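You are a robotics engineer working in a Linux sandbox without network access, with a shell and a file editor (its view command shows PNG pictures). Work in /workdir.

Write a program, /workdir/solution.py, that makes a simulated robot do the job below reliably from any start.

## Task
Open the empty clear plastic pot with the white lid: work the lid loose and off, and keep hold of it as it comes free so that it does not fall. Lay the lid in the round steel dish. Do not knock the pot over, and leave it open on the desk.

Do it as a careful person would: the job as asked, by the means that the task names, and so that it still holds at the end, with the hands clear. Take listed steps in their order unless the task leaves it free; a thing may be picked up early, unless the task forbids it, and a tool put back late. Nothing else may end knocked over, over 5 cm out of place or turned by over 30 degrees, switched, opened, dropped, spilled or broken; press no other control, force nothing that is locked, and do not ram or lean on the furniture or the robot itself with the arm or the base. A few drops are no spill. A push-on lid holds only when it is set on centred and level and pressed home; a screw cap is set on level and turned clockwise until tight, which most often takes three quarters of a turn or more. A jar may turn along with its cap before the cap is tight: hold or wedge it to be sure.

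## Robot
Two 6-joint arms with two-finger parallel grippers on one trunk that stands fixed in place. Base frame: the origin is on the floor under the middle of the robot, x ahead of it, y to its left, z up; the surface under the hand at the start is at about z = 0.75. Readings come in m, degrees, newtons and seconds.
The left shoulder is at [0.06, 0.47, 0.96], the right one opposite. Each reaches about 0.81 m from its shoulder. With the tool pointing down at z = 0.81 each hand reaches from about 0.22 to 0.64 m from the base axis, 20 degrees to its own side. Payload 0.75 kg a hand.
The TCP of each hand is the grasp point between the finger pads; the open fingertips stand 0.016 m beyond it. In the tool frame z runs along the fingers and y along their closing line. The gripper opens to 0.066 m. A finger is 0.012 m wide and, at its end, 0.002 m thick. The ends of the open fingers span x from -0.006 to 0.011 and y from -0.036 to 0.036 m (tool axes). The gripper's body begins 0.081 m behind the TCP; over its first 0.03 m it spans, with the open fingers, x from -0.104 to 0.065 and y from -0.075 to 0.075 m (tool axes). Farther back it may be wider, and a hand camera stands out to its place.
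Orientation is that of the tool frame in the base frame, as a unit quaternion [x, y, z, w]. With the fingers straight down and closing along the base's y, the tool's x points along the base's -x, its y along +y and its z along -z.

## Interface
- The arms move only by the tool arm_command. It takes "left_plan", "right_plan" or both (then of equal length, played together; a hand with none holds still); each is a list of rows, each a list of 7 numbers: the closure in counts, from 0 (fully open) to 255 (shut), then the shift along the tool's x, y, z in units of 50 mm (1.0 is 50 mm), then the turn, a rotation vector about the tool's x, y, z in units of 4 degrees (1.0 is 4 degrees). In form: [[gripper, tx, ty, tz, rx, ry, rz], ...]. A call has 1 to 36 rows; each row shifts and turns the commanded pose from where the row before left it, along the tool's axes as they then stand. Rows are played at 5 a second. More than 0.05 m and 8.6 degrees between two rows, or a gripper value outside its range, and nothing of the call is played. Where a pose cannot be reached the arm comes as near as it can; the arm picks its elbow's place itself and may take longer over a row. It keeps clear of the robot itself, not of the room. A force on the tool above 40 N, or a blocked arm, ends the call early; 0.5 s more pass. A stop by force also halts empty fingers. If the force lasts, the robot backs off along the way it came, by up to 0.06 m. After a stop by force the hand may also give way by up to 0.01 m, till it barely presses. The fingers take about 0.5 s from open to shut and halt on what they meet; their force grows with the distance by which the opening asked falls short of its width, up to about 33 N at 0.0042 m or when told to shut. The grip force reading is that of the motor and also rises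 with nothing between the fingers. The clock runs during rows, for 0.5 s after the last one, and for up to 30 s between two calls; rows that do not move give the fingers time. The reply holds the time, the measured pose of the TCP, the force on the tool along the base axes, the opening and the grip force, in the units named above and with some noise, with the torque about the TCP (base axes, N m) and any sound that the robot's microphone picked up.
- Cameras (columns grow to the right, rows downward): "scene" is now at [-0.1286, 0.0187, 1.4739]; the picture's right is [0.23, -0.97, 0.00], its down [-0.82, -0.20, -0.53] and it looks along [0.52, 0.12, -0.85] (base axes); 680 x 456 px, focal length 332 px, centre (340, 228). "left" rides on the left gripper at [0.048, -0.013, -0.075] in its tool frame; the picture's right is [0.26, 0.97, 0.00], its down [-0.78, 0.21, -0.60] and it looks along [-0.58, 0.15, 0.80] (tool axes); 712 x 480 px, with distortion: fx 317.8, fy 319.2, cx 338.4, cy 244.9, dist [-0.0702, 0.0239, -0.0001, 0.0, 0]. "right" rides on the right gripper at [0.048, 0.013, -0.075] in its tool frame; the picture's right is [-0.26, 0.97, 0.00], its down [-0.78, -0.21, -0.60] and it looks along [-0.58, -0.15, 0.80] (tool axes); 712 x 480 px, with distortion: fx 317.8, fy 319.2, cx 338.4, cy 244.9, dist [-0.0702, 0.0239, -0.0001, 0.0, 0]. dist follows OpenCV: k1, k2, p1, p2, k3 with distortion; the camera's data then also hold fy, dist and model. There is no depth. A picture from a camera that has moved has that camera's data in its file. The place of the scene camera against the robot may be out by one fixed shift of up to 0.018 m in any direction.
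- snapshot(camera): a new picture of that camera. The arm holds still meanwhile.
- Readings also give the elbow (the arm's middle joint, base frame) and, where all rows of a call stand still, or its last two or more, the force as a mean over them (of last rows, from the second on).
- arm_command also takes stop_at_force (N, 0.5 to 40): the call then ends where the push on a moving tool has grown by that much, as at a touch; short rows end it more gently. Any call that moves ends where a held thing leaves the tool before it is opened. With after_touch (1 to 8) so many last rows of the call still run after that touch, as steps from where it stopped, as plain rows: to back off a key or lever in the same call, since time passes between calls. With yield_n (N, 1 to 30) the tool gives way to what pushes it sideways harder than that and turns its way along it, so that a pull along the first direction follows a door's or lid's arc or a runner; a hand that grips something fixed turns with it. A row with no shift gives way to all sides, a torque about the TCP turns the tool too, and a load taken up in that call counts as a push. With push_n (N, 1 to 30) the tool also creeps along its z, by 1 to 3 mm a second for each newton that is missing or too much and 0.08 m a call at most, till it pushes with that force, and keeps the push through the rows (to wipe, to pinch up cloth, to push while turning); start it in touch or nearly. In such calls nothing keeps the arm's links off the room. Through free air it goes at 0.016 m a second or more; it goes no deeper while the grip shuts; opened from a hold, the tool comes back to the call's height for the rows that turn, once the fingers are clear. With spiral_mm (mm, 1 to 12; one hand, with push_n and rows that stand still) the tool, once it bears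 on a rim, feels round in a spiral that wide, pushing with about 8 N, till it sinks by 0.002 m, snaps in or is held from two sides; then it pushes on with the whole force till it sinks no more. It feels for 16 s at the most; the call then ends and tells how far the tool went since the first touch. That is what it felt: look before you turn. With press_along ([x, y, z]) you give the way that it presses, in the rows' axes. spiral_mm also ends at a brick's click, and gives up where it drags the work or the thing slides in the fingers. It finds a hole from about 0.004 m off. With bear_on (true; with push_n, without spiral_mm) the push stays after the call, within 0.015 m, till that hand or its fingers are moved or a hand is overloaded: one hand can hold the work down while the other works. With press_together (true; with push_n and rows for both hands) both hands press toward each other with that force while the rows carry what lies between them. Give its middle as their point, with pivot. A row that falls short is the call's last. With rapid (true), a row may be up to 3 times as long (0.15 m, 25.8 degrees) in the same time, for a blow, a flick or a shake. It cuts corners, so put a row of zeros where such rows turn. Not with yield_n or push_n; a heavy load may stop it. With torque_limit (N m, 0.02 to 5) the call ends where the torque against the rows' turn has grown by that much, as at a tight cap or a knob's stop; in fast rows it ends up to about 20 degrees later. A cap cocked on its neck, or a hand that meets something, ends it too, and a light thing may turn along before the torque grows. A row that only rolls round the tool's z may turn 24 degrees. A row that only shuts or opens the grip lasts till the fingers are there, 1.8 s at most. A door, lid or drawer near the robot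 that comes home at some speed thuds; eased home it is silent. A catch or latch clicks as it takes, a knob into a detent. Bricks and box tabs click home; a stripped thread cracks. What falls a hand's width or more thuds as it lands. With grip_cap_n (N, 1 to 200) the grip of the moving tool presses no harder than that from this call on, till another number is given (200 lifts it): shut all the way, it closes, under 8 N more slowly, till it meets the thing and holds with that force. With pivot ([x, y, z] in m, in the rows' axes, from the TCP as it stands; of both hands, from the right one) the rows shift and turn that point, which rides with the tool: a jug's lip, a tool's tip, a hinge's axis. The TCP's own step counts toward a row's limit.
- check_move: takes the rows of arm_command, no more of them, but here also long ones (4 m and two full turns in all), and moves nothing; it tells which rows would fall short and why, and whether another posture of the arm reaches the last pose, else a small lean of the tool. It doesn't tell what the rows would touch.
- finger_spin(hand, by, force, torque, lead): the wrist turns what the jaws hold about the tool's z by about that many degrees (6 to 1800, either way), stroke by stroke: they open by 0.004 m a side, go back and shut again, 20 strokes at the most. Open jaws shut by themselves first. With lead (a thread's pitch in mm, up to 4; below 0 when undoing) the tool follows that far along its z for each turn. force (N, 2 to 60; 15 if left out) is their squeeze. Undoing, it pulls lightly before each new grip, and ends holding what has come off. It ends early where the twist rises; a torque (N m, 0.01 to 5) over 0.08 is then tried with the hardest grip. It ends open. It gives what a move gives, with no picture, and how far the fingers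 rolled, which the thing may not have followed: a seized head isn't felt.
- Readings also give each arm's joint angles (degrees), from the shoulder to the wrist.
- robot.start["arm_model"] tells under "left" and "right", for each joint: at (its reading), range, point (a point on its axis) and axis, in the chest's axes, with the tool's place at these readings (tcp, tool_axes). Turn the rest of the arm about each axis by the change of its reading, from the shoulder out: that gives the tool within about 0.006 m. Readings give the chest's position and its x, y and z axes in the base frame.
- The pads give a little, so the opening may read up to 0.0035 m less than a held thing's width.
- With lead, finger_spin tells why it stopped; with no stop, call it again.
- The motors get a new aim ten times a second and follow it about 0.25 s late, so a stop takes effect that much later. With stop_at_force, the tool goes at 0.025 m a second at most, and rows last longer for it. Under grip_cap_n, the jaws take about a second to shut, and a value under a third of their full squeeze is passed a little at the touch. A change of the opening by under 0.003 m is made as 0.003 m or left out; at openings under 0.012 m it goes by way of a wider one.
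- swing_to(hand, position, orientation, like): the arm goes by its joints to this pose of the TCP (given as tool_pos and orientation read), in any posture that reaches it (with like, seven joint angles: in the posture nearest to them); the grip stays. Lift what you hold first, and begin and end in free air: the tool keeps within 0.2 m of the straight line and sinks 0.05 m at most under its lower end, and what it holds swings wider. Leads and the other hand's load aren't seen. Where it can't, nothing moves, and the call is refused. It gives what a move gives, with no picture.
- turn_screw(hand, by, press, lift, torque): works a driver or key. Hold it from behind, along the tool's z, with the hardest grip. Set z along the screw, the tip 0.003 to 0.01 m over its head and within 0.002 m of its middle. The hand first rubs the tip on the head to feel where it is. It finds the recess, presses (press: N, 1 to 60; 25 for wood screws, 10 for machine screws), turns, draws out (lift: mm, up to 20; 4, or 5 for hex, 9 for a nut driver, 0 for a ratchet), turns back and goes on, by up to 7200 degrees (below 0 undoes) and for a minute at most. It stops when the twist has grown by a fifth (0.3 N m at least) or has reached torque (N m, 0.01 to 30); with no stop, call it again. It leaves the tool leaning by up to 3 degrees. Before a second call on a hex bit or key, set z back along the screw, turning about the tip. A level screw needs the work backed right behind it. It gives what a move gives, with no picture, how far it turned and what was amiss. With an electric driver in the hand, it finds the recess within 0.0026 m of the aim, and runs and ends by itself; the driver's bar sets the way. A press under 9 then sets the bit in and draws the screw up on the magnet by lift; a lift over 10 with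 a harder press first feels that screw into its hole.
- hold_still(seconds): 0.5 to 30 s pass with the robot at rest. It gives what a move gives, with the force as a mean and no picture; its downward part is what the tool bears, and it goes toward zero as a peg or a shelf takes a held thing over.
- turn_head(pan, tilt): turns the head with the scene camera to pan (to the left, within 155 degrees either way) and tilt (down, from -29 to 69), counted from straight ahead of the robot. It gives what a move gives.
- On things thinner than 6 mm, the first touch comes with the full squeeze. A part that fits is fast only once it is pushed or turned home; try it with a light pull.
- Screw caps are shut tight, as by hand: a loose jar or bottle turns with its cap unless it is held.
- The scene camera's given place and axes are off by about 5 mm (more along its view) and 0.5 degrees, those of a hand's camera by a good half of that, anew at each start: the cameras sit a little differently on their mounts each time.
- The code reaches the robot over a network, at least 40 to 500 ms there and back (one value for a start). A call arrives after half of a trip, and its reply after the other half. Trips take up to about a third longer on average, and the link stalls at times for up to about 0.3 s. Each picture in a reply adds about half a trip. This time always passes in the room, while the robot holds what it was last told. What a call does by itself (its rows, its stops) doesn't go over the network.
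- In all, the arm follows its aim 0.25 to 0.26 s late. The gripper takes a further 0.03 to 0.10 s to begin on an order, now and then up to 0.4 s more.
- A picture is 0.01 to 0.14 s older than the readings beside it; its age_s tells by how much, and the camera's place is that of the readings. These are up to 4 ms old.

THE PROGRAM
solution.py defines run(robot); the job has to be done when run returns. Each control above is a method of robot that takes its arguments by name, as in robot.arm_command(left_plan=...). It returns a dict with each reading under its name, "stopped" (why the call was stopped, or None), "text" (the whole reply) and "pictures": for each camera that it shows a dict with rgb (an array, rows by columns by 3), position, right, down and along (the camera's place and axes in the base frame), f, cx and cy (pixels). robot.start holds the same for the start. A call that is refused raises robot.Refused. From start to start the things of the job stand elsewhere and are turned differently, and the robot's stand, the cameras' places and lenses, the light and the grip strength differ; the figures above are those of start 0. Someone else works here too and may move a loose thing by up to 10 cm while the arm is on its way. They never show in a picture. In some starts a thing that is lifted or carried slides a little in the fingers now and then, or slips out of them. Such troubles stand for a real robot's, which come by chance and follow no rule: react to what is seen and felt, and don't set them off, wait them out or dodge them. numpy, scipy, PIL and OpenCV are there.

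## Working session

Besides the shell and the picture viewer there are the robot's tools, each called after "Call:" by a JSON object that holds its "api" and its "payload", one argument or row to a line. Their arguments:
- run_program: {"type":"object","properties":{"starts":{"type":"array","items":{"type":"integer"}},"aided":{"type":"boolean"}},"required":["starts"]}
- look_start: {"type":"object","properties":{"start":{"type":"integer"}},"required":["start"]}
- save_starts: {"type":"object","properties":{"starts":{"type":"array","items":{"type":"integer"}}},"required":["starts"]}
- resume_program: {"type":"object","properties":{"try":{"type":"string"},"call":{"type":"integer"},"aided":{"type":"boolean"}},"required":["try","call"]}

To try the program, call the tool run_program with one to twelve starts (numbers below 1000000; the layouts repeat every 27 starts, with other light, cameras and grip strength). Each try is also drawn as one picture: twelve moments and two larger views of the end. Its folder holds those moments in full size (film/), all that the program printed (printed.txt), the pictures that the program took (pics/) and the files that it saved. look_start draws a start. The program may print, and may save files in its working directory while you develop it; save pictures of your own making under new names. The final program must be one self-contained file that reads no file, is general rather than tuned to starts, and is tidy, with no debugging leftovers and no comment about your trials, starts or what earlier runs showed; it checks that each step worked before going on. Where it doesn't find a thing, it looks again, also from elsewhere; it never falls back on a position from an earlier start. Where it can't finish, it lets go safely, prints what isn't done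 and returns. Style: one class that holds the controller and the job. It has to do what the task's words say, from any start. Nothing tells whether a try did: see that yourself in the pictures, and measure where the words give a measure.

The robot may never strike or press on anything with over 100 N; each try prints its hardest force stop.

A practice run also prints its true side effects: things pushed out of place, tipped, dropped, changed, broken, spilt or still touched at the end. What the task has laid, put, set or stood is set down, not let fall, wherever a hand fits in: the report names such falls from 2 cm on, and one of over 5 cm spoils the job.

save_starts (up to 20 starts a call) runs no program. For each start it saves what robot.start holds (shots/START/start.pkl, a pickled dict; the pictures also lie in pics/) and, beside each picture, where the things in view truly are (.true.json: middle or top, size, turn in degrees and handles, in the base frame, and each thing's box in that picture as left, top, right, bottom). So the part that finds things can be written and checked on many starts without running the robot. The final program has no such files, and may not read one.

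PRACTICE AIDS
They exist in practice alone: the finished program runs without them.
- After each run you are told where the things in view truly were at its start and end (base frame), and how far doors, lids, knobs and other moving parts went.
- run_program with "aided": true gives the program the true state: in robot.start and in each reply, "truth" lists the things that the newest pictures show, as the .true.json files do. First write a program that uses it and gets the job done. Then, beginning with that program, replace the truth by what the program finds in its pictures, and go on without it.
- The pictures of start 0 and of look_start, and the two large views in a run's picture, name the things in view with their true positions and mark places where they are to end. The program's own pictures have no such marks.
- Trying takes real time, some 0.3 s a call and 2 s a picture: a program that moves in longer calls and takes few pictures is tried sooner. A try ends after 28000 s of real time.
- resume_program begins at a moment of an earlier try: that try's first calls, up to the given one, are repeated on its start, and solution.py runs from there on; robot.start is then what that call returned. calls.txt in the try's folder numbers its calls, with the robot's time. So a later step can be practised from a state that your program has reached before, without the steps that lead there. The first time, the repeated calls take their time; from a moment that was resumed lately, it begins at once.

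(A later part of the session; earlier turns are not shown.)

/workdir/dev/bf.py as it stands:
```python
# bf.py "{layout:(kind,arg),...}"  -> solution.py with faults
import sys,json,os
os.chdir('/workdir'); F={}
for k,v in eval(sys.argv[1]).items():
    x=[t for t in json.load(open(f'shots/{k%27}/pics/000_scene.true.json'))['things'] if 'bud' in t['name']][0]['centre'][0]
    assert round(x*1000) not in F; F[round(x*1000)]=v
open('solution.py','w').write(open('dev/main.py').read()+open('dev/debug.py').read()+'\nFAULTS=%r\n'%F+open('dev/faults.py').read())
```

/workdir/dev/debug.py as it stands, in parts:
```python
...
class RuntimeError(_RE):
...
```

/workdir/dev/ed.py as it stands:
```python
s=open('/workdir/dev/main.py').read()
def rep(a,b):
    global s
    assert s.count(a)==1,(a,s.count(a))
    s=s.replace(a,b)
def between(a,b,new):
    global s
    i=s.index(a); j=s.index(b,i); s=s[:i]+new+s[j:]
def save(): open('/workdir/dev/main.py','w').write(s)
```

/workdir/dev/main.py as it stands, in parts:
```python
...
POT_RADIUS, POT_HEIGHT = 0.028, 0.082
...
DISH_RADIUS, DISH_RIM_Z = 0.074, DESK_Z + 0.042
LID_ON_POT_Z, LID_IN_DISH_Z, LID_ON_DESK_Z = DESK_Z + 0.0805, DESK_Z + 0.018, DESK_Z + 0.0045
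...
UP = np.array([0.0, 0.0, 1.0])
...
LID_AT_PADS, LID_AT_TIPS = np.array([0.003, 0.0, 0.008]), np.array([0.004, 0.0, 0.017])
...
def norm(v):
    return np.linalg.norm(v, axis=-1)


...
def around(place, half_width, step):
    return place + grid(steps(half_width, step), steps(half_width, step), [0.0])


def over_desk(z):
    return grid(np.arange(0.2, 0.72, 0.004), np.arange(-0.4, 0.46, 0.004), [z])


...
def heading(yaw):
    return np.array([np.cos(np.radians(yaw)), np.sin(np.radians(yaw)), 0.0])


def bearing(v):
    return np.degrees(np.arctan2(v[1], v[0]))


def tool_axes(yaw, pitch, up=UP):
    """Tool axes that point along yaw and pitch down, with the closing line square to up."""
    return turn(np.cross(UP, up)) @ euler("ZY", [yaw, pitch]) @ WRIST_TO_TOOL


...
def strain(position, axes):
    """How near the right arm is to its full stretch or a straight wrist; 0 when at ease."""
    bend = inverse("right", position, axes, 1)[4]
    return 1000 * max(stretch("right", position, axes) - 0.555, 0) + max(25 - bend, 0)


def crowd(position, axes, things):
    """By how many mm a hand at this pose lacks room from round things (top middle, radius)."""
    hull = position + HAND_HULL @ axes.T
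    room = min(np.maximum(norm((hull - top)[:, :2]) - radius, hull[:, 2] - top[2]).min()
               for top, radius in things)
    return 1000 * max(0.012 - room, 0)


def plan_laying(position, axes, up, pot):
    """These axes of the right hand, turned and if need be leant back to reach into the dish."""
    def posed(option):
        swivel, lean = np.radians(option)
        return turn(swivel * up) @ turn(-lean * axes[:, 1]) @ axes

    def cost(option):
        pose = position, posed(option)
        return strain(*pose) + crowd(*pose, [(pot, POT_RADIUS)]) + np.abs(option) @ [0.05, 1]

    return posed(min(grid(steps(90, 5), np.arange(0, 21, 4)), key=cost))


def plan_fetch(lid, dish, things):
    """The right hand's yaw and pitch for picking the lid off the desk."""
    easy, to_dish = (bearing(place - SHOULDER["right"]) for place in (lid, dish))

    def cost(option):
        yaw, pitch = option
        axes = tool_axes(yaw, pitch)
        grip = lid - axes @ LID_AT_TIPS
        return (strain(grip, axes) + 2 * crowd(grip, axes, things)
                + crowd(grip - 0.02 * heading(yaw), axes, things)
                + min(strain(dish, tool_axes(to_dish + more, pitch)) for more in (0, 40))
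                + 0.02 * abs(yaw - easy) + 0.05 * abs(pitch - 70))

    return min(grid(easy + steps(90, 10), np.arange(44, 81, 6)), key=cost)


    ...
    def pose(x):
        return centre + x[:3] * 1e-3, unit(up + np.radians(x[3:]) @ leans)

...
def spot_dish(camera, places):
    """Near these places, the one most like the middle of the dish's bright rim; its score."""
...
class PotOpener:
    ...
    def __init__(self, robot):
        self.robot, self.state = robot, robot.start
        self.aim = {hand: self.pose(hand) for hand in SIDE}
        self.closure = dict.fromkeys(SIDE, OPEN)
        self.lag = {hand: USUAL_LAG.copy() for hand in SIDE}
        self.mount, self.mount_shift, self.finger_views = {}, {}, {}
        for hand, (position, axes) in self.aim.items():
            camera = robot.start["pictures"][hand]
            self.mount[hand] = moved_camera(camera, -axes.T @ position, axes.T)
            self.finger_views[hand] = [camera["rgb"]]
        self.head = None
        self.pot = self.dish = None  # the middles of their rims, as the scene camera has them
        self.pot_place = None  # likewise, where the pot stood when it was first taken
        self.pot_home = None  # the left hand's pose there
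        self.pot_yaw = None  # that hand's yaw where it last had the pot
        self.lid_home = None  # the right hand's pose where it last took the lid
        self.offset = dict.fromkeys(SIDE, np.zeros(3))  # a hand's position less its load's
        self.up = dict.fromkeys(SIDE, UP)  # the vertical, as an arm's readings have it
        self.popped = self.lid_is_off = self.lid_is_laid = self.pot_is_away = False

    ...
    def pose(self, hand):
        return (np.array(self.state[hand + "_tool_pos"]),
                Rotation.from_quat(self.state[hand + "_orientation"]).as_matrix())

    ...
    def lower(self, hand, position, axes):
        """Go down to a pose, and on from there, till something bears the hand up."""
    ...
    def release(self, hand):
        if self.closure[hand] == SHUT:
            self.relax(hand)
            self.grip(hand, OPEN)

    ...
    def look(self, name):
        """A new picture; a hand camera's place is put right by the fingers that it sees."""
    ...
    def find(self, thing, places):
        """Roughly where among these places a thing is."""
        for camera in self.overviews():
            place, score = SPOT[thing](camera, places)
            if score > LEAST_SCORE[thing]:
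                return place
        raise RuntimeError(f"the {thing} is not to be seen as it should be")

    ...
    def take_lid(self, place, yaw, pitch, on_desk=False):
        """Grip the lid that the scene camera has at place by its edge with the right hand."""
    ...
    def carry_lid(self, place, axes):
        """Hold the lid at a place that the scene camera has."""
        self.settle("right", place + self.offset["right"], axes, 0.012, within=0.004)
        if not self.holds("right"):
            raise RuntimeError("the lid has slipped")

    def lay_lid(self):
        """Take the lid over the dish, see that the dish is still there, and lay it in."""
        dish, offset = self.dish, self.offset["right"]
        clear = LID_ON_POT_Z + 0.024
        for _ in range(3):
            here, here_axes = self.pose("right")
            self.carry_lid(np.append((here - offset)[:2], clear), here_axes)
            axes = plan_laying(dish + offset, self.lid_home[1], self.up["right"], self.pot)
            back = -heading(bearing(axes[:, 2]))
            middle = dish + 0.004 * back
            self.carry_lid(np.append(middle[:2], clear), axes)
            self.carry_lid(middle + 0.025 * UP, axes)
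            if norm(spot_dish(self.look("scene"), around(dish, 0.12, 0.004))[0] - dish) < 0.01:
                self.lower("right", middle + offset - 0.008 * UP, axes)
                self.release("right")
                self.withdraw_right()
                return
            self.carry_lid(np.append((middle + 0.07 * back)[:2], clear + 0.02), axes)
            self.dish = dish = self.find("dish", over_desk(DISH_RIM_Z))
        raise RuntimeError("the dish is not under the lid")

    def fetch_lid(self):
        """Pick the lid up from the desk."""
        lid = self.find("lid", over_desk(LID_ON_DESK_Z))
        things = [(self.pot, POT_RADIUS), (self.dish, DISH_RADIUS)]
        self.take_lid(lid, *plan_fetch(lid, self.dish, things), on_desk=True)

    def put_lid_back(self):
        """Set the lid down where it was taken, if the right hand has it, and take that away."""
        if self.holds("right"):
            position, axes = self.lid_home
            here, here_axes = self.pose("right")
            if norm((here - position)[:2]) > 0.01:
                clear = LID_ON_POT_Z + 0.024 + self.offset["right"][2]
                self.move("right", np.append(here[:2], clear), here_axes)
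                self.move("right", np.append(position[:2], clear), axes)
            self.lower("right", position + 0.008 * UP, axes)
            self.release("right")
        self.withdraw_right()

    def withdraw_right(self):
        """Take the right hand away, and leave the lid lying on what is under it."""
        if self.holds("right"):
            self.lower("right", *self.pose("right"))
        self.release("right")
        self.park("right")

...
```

View /tmp/o.png

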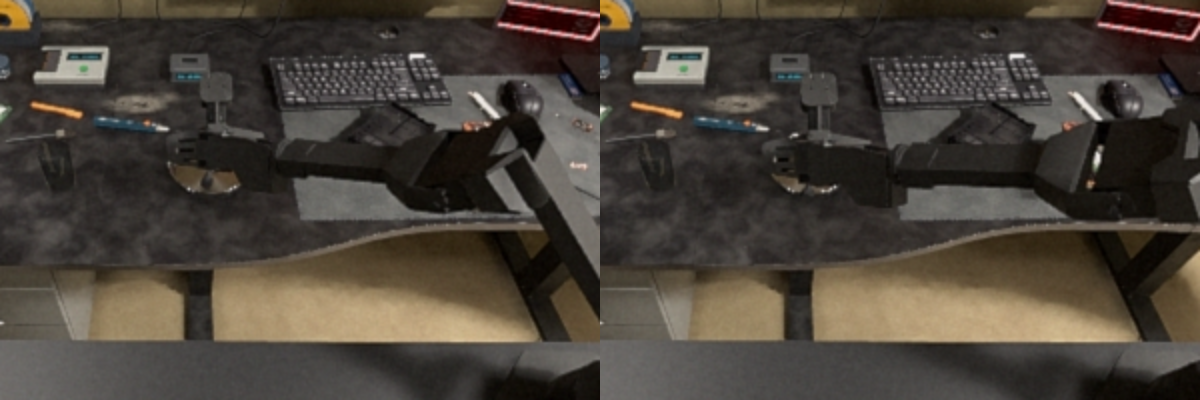

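```bash
cd /workdir && python3 - <<'E'
exec(open('dev/ed.py').read())
rep('''        pose = position, posed(option)
        return strain(*pose) + crowd(*pose, [(pot, POT_RADIUS)]) + np.abs(option) @ [0.05, 1]
''','''        pose = position, posed(option)
        hides_dish = 0.3 * max(40 - bearing(pose[1][:, 2]), 0)
        return (strain(*pose) + crowd(*pose, [(pot, POT_RADIUS)]) + hides_dish
                + np.abs(option) @ [0.05, 1])
''')
rep('''def plan_fetch(lid, dish, things):
    """The right hand's yaw and pitch for picking the lid off the desk."""
''','''def plan_fetch(lid, dish, things, tried):
    """The right hand's yaw and pitch for picking the lid off the desk, not at a tried yaw."""
''')
rep('''        return (strain(grip, axes) + 2 * crowd(grip, axes, things)
                + crowd(grip - 0.02 * heading(yaw), axes, things)
''','''        sight = lid - 0.06 * heading(yaw)
        hidden = max(0, *(radius - norm((sight - top)[:2]) for top, radius in things))
        return (strain(grip, axes) + 2 * crowd(grip, axes, things)
                + crowd(grip - 0.02 * heading(yaw), axes, things)
                + 500 * hidden + 10 * sum(abs(yaw - other) < 15 for other in tried)
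''')
between('''    def lay_lid(self):''','''    def put_lid_back(self):''','''    def lay_lid(self):
        """Take the lid over the dish, see that the dish is still there, and lay it in."""
        offset, clear, only_hidden = self.offset["right"], LID_ON_POT_Z + 0.024, False
        for _ in range(3):
            dish, (here, here_axes) = self.dish, self.pose("right")
            self.carry_lid(np.append((here - offset)[:2], clear), here_axes)
            axes = plan_laying(dish + offset, self.lid_home[1], self.up["right"], self.pot)
            middle = dish - 0.004 * heading(bearing(axes[:, 2]))
            self.carry_lid(np.append(middle[:2], clear), axes)
            self.carry_lid(middle + 0.025 * UP, axes)
            seen = spot_dish(self.look("scene"), around(dish, 0.12, 0.004))[0]
            if only_hidden or norm(seen - dish) < 0.01:
                self.lower("right", middle + offset - 0.008 * UP, axes)
                self.release("right")
                self.withdraw_right()
                return
            self.carry_lid(np.append(middle[:2] - [0.0, 0.09], clear + 0.02), axes)
            self.dish = self.find("dish", over_desk(DISH_RIM_Z))
            only_hidden = norm(self.dish - dish) < 0.01
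        raise RuntimeError("the dish is not under the lid")

    def fetch_lid(self):
        """Pick the lid up from the desk."""
        lid = self.find("lid", over_desk(LID_ON_DESK_Z))
        things = [(self.pot, POT_RADIUS), (self.dish, DISH_RADIUS)]
        yaw, pitch = plan_fetch(lid, self.dish, things, self.fetch_yaws)
        self.fetch_yaws.append(yaw)
        self.take_lid(lid, yaw, pitch, on_desk=True)
        self.fetch_yaws.clear()

''')
rep('''        self.offset = dict.fromkeys''','''        self.fetch_yaws = []  # that hand's yaws in vain tries to pick the lid off the desk
        self.offset = dict.fromkeys''')
save()
E
grep -n -B2 -A3 'def put_lid_back' dev/main.py; python3 - <<'E'
import numpy as np
exec(open('/workdir/dev/main.py').read())
for lid,dish,pot in (((.461,-.044),(.479,-.152),(.515,.146)),((.46,.023),(.539,-.044),(.529,.23))):
    lid=np.append(lid,LID_ON_DESK_Z);dish=np.append(dish,DISH_RIM_Z);pot=np.append(pot,LID_ON_POT_Z); T=[]
    th=[(pot,POT_RADIUS),(dish,DISH_RADIUS)]
    for i in range(4):
        y,p=plan_fetch(lid,dish,th,T); T.append(y); ax=tool_axes(y,p); g=lid-ax@LID_AT_TIPS
        print(round(y),p,'strain %.1f crowd %.1f'%(strain(g,ax),crowd(g,ax,th)),end=' | ')
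    print()
E
```

```text
844-        self.fetch_yaws.clear()
845-
846:    def put_lid_back(self):
847-        """Set the lid down where it was taken, if the right hand has it, and take that away."""
848-        if self.holds("right"):
849-            position, axes = self.lid_home
-23 50.0 strain 0.0 crowd 2.4 | 97 74.0 strain 0.0 crowd 0.0 | -23 50.0 strain 0.0 crowd 2.4 | 97 74.0 strain 0.0 crowd 0.0 | 
1 44.0 strain 0.0 crowd 0.0 | 1 44.0 strain 0.0 crowd 0.0 | 21 62.0 strain 0.0 crowd 9.9 | 1 44.0 strain 0.0 crowd 0.0 | 
```

```bash
cd /workdir && python3 dev/bf.py "{14:('lid',0.09), 430551:('lid',0.06), 842415:('lid',0.08), 443049:('mvdish',(-0.05,-0.04,0))}"
```

```text
(no output)
```

Call:
{"api": "run_program", "payload": {
  "starts": [14,430551,842415,443049],
  "aided": true
}}

```text
start 14: the program ran to its end; ended at 160 s after 94 calls; force stops 0; side effects: none; picture: runs/025_start14/film.png
truly, at the start (base frame, m): cotton bud pot middle [0.513, 0.148, 0.791], turned 91.0 degrees; dish top [0.479, -0.152, 0.764], turned 160.0 degrees; bud pot lid middle [0.513, 0.148, 0.831], turned 91.0 degrees; steel parts dish middle [0.479, -0.152, 0.771], turned 160.0 degrees; dust brush middle [0.642, 0.186, 0.755], turned -79.0 degrees; screwdriver bit middle [0.657, -0.077, 0.759], turned to 0.0 degrees (shut 0.0, open 360.0); tighten key middle [0.665, -0.024, 0.77], slid to -0.0 (shut 0.0, open 0.002); unscrew key middle [0.669, -0.003, 0.77], slid to -0.0 (shut 0.0, open 0.002); electric screwdriver middle [0.671, 0.009, 0.759], turned -99.0 degrees; spare memory module middle [0.705, 0.29, 0.752], turned -109.0 degrees; returned memory module middle [0.685, 0.355, 0.752], turned -76.0 degrees
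truly, at the end (base frame, m): cotton bud pot middle [0.514, 0.146, 0.791], turned 89.0 degrees; dish top [0.479, -0.152, 0.764], turned 160.0 degrees; bud pot lid middle [0.47, -0.149, 0.768], turned 150.0 degrees; steel parts dish middle [0.479, -0.152, 0.771], turned 160.0 degrees; returned memory module middle [0.685, 0.355, 0.752], turned -76.0 degrees; dust brush middle [0.642, 0.186, 0.755], turned -79.0 degrees; spare memory module middle [0.705, 0.29, 0.752], turned -109.0 degrees; upper memory module middle [0.485, -0.619, 0.846], turned -95.0 degrees; lower memory module middle [0.484, -0.629, 0.843], turned -95.0 degrees; power supply middle [0.603, -0.504, 0.775], turned -137.0 degrees; paste spreader middle [0.725, 0.17, 0.754], turned -106.0 degrees; mainboard middle [0.516, -0.65, 0.801], turned -95.0 degrees
truly, parts that move: screwdriver bit turns from 0 (shut) to 360 (open) degrees: 0 at the start, 0 to 0 on the way, 0 at the end; tighten key slides from 0 (shut) to 2 (open) mm: -0 at the start, -0 to -0 on the way, -0 at the end; unscrew key slides from 0 (shut) to 2 (open) mm: -0 at the start, -0 to -0 on the way, -0 at the end; short flex cable turns from -60 (shut) to 60 (open) degrees: -0 at the start, -0 to -0 on the way, -0 at the end; aerial lead turns from -60 (shut) to 60 (open) degrees: -0.1 at the start, -0.1 to -0.1 on the way, -0.1 at the end; upper front memory clip turns from 0 (shut) to 10 (open) degrees: 0 at the start, 0 to 0 on the way, 0 at the end; lower front memory clip turns from 0 (shut) to 10 (open) degrees: 0 at the start, 0 to 0 on the way, 0 at the end; brass cooler screw turns from 0 (shut) to 1080 (open) degrees: 0 at the start, 0 to 0 on the way, 0 at the end
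FAULT lid 0.09
Setback: injected loss.
Done: the lid lies in the dish and the pot stands open.

start 430551: the program ran to its end; ended at 183 s after 96 calls; force stops 0; side effects: none; picture: runs/025_start430551/film.png
truly, at the start (base frame, m): cotton bud pot middle [0.521, 0.23, 0.791], turned -113.0 degrees; dish top [0.539, -0.044, 0.764], turned 102.0 degrees; bud pot lid middle [0.521, 0.23, 0.831], turned -113.0 degrees; steel parts dish middle [0.539, -0.044, 0.771], turned 102.0 degrees; screwdriver bit middle [0.657, 0.023, 0.759], turned to 0.0 degrees (shut 0.0, open 360.0); tighten key middle [0.665, 0.076, 0.77], slid to -0.0 (shut 0.0, open 0.002); unscrew key middle [0.669, 0.097, 0.77], slid to -0.0 (shut 0.0, open 0.002); red solid state drive middle [0.7, -0.065, 0.753], turned 104.0 degrees; dust brush middle [0.642, 0.286, 0.755], turned -79.0 degrees; electric screwdriver middle [0.671, 0.109, 0.759], turned -99.0 degrees
truly, at the end (base frame, m): cotton bud pot middle [0.526, 0.231, 0.791], turned -112.0 degrees; dish top [0.54, -0.044, 0.764], turned 102.0 degrees; short flex cable middle [0.471, -0.478, 0.84], turned to -0.0 degrees (shut -60.0, open 60.0); upper memory module middle [0.485, -0.519, 0.846], turned -95.0 degrees; lower memory module middle [0.484, -0.529, 0.843], turned -95.0 degrees; dust brush middle [0.642, 0.286, 0.755], turned -79.0 degrees; returned memory module middle [0.685, 0.455, 0.752], turned -76.0 degrees; wide flex cable middle [0.444, -0.608, 0.843], turned to 0.0 degrees (shut -60.0, open 60.0); spare memory module middle [0.705, 0.39, 0.752], turned -109.0 degrees; mainboard middle [0.516, -0.55, 0.801], turned -95.0 degrees; power supply middle [0.603, -0.404, 0.775], turned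 -137.0 degrees; paste spreader middle [0.725, 0.27, 0.754], turned -106.0 degrees; electric screwdriver middle [0.671, 0.109, 0.759], turned -99.0 degrees; bud pot lid middle [0.541, -0.05, 0.768], turned -137.0 degrees; unscrew key middle [0.669, 0.097, 0.77], slid to -0.0 (shut 0.0, open 0.002); steel parts dish middle [0.54, -0.044, 0.771], turned 102.0 degrees
truly, parts that move: screwdriver bit turns from 0 (shut) to 360 (open) degrees: 0 at the start, 0 to 0 on the way, 0 at the end; tighten key slides from 0 (shut) to 2 (open) mm: -0 at the start, -0 to -0 on the way, -0 at the end; unscrew key slides from 0 (shut) to 2 (open) mm: -0 at the start, -0 to -0 on the way, -0 at the end; test key slides from 0 (shut) to 2 (open) mm: -0 at the start, -0 to -0 on the way, -0 at the end; short flex cable turns from -60 (shut) to 60 (open) degrees: -0 at the start, -0 to -0 on the way, -0 at the end; wide flex cable turns from -60 (shut) to 60 (open) degrees: 0 at the start, 0 to 0 on the way, 0 at the end; control key slides from 0 (shut) to 3 (open) mm: -0 at the start, -0 to -0 on the way, -0 at the end; menu key slides from 0 (shut) to 3 (open) mm: -0 at the start, -0 to -0 on the way, -0 at the end
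FAULT lid 0.06
Setback: injected loss.
Done: the lid lies in the dish and the pot stands open.

start 842415: the program ran to its end; ended at 148 s after 94 calls; force stops 0; side effects: none; picture: runs/025_start842415/film.png
truly, at the start (base frame, m): cotton bud pot middle [0.416, 0.133, 0.791], turned -1.0 degrees; dish top [0.409, -0.114, 0.764], turned 90.0 degrees; bud pot lid middle [0.416, 0.133, 0.831], turned -1.0 degrees; steel parts dish middle [0.409, -0.114, 0.771], turned 90.0 degrees; screwdriver bit middle [0.657, -0.077, 0.759], turned to 0.0 degrees (shut 0.0, open 360.0); tighten key middle [0.665, -0.024, 0.77], slid to -0.0 (shut 0.0, open 0.002); unscrew key middle [0.669, -0.003, 0.77], slid to -0.0 (shut 0.0, open 0.002); dust brush middle [0.642, 0.186, 0.755], turned -79.0 degrees; electric screwdriver middle [0.671, 0.009, 0.759], turned -99.0 degrees; red solid state drive middle [0.7, -0.165, 0.753], turned 104.0 degrees
truly, at the end (base frame, m): cotton bud pot middle [0.422, 0.131, 0.791], turned -2.0 degrees; dish top [0.409, -0.114, 0.764], turned 90.0 degrees; bud pot lid middle [0.41, -0.114, 0.768], turned 16.0 degrees; steel parts dish middle [0.409, -0.114, 0.771], turned 90.0 degrees; returned memory module middle [0.685, 0.355, 0.752], turned -76.0 degrees; dust brush middle [0.642, 0.186, 0.755], turned -79.0 degrees; spare memory module middle [0.705, 0.29, 0.752], turned -109.0 degrees; upper memory module middle [0.485, -0.619, 0.846], turned -95.0 degrees; lower memory module middle [0.484, -0.629, 0.843], turned -95.0 degrees; paste spreader middle [0.725, 0.17, 0.754], turned -106.0 degrees; power supply middle [0.603, -0.504, 0.775], turned -137.0 degrees; mainboard middle [0.516, -0.65, 0.801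], turned -95.0 degrees
truly, parts that move: screwdriver bit turns from 0 (shut) to 360 (open) degrees: 0 at the start, 0 to 0 on the way, 0 at the end; tighten key slides from 0 (shut) to 2 (open) mm: -0 at the start, -0 to -0 on the way, -0 at the end; unscrew key slides from 0 (shut) to 2 (open) mm: -0 at the start, -0 to -0 on the way, -0 at the end; short flex cable turns from -60 (shut) to 60 (open) degrees: -0 at the start, -0 to -0 on the way, -0 at the end; aerial lead turns from -60 (shut) to 60 (open) degrees: -0.1 at the start, -0.1 to -0.1 on the way, -0.1 at the end; upper front memory clip turns from 0 (shut) to 10 (open) degrees: 0 at the start, 0 to 0 on the way, 0 at the end; lower front memory clip turns from 0 (shut) to 10 (open) degrees: 0 at the start, 0 to 0 on the way, 0 at the end; brass cooler screw turns from 0 (shut) to 1080 (open) degrees: 0 at the start, 0 to 0 on the way, 0 at the end
FAULT lid 0.08
Setback: injected loss.
Done: the lid lies in the dish and the pot stands open.

start 443049: the program ran to its end; ended at 116 s after 72 calls; force stops 0; side effects: none; picture: runs/025_start443049/film.png
truly, at the start (base frame, m): cotton bud pot middle [0.545, 0.143, 0.791], turned 61.0 degrees; dish top [0.529, -0.061, 0.764], turned -62.0 degrees; steel parts dish middle [0.529, -0.061, 0.771], turned -62.0 degrees; bud pot lid middle [0.545, 0.143, 0.831], turned 61.0 degrees; screwdriver bit middle [0.657, -0.027, 0.759], turned to 0.0 degrees (shut 0.0, open 360.0); tighten key middle [0.665, 0.026, 0.77], slid to -0.0 (shut 0.0, open 0.002); red solid state drive middle [0.7, -0.115, 0.753], turned 104.0 degrees; scale tare key middle [0.658, 0.798, 0.774], slid to -0.0 (shut 0.0, open 0.002); electric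 screwdriver middle [0.671, 0.059, 0.759], turned -99.0 degrees
truly, at the end (base frame, m): cotton bud pot middle [0.549, 0.14, 0.791], turned 61.0 degrees; dish top [0.529, -0.061, 0.764], turned -62.0 degrees; short flex cable middle [0.471, -0.528, 0.84], turned to -0.0 degrees (shut -60.0, open 60.0); dust brush middle [0.642, 0.236, 0.755], turned -79.0 degrees; upper memory module middle [0.485, -0.569, 0.846], turned -95.0 degrees; returned memory module middle [0.685, 0.405, 0.752], turned -76.0 degrees; lower memory module middle [0.484, -0.579, 0.843], turned -95.0 degrees; spare memory module middle [0.705, 0.34, 0.752], turned -109.0 degrees; bud pot lid middle [0.532, -0.065, 0.768], turned 29.0 degrees; power supply middle [0.603, -0.454, 0.775], turned -137.0 degrees; paste spreader middle [0.725, 0.22, 0.754], turned -106.0 degrees; steel parts dish middle [0.529, -0.061, 0.771], turned -62.0 degrees; mainboard middle [0.516, -0.6, 0.801], turned -95.0 degrees; electric screwdriver middle [0.671, 0.059, 0.759], turned -99.0 degrees; unscrew key middle [0.669, 0.047, 0.77], slid to -0.0 (shut 0.0, open 0.002)
truly, parts that move: screwdriver bit turns from 0 (shut) to 360 (open) degrees: 0 at the start, 0 to 0 on the way, 0 at the end; tighten key slides from 0 (shut) to 2 (open) mm: -0 at the start, -0 to -0 on the way, -0 at the end; scale tare key slides from 0 (shut) to 2 (open) mm: -0 at the start, -0 to -0 on the way, -0 at the end; short flex cable turns from -60 (shut) to 60 (open) degrees: -0 at the start, -0 to -0 on the way, -0 at the end; aerial lead turns from -60 (shut) to 60 (open) degrees: -0.1 at the start, -0.1 to -0.1 on the way, -0.1 at the end; long flex cable turns from -60 (shut) to 60 (open) degrees: 0.1 at the start, 0.1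 to 0.1 on the way, 0.1 at the end; wide flex cable turns from -60 (shut) to 60 (open) degrees: 0 at the start, 0 to 0 on the way, 0 at the end; unscrew key slides from 0 (shut) to 2 (open) mm: -0 at the start, -0 to -0 on the way, -0 at the end
FAULT mvdish (-0.05, -0.04, 0)
Done: the lid lies in the dish and the pot stands open.
```

```bash
cd /workdir && python3 - <<'E'
exec(open('dev/ed.py').read())
rep("# that hand's yaws in vain tries to pick the lid off the desk","# the yaws at which that hand has missed the lid on the desk")
save()
E
cp dev/main.py solution.py && python3 -m py_compile solution.py && awk 'length>100' solution.py; grep -n 'open(\|pickle\|truth\|print(\|^import\|^from\|^class' solution.py; grep -n '#' solution.py | grep -iv '^[0-9]*:# ---\|# ----' | cut -c1-130; python3 - <<'E'
import re
s=open('/workdir/solution.py').read()
names=set(re.findall(r'def (\w+)',s))|set(re.findall(r'\b[A-Z][A-Z_]{2,}\b',s))
print([n for n in names if len(re.findall(r'\b'+n+r'\b',s))<2])
E
```

```text
8:import cv2
9:import numpy as np
10:from scipy.ndimage import gaussian_filter1d, map_coordinates
11:from scipy.optimize import least_squares
12:from scipy.spatial.transform import Rotation
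451:class PotOpener:
902:            print(f"Setback: {trouble}.")
915:            print("Not done:", ", ".join(part for part, done in parts.items() if not done) + ".")
917:            print("Not sure: the lid is in the dish, but the pot is not seen upright.")
919:            print("Done: the lid lies in the dish and the pot stands open.")
14:# The things (m).
21:# The arms (m, degrees). Joints: waist, shoulder, elbow, forearm roll, wrist, tool roll.
27:# Reading less command of the first three joints while their angles fall, and rise.
30:# Outline of the open finger on the +y side, as its camera sees it (tool frame).
33:# Outer points of an open hand (tool frame).
39:# The grips.
50:# Looking and trying.
54:# Kinds of the lid's edges in a picture: side to background, top to side, top to background.
56:# One attempt for each of these angles, by which the left hand varies its view of the lid.
465:        self.pot = self.dish = None  # the middles of their rims, as the scene camera has them
466:        self.pot_place = None  # likewise, where the pot stood when it was first taken
467:        self.pot_home = None  # the left hand's pose there
468:        self.pot_yaw = None  # that hand's yaw where it last had the pot
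469:        self.lid_home = None  # the right hand's pose where it last took the lid
470:        self.fetch_yaws = []  # the yaws at which that hand has missed the lid on the desk
471:        self.offset = dict.fromkeys(SIDE, np.zeros(3))  # a hand's position less its load's
472:        self.up = dict.fromkeys(SIDE, UP)  # the vertical, as an arm's readings have it
657:        # This view tells the direction best; the distance is better known from above.
['__init__']
```

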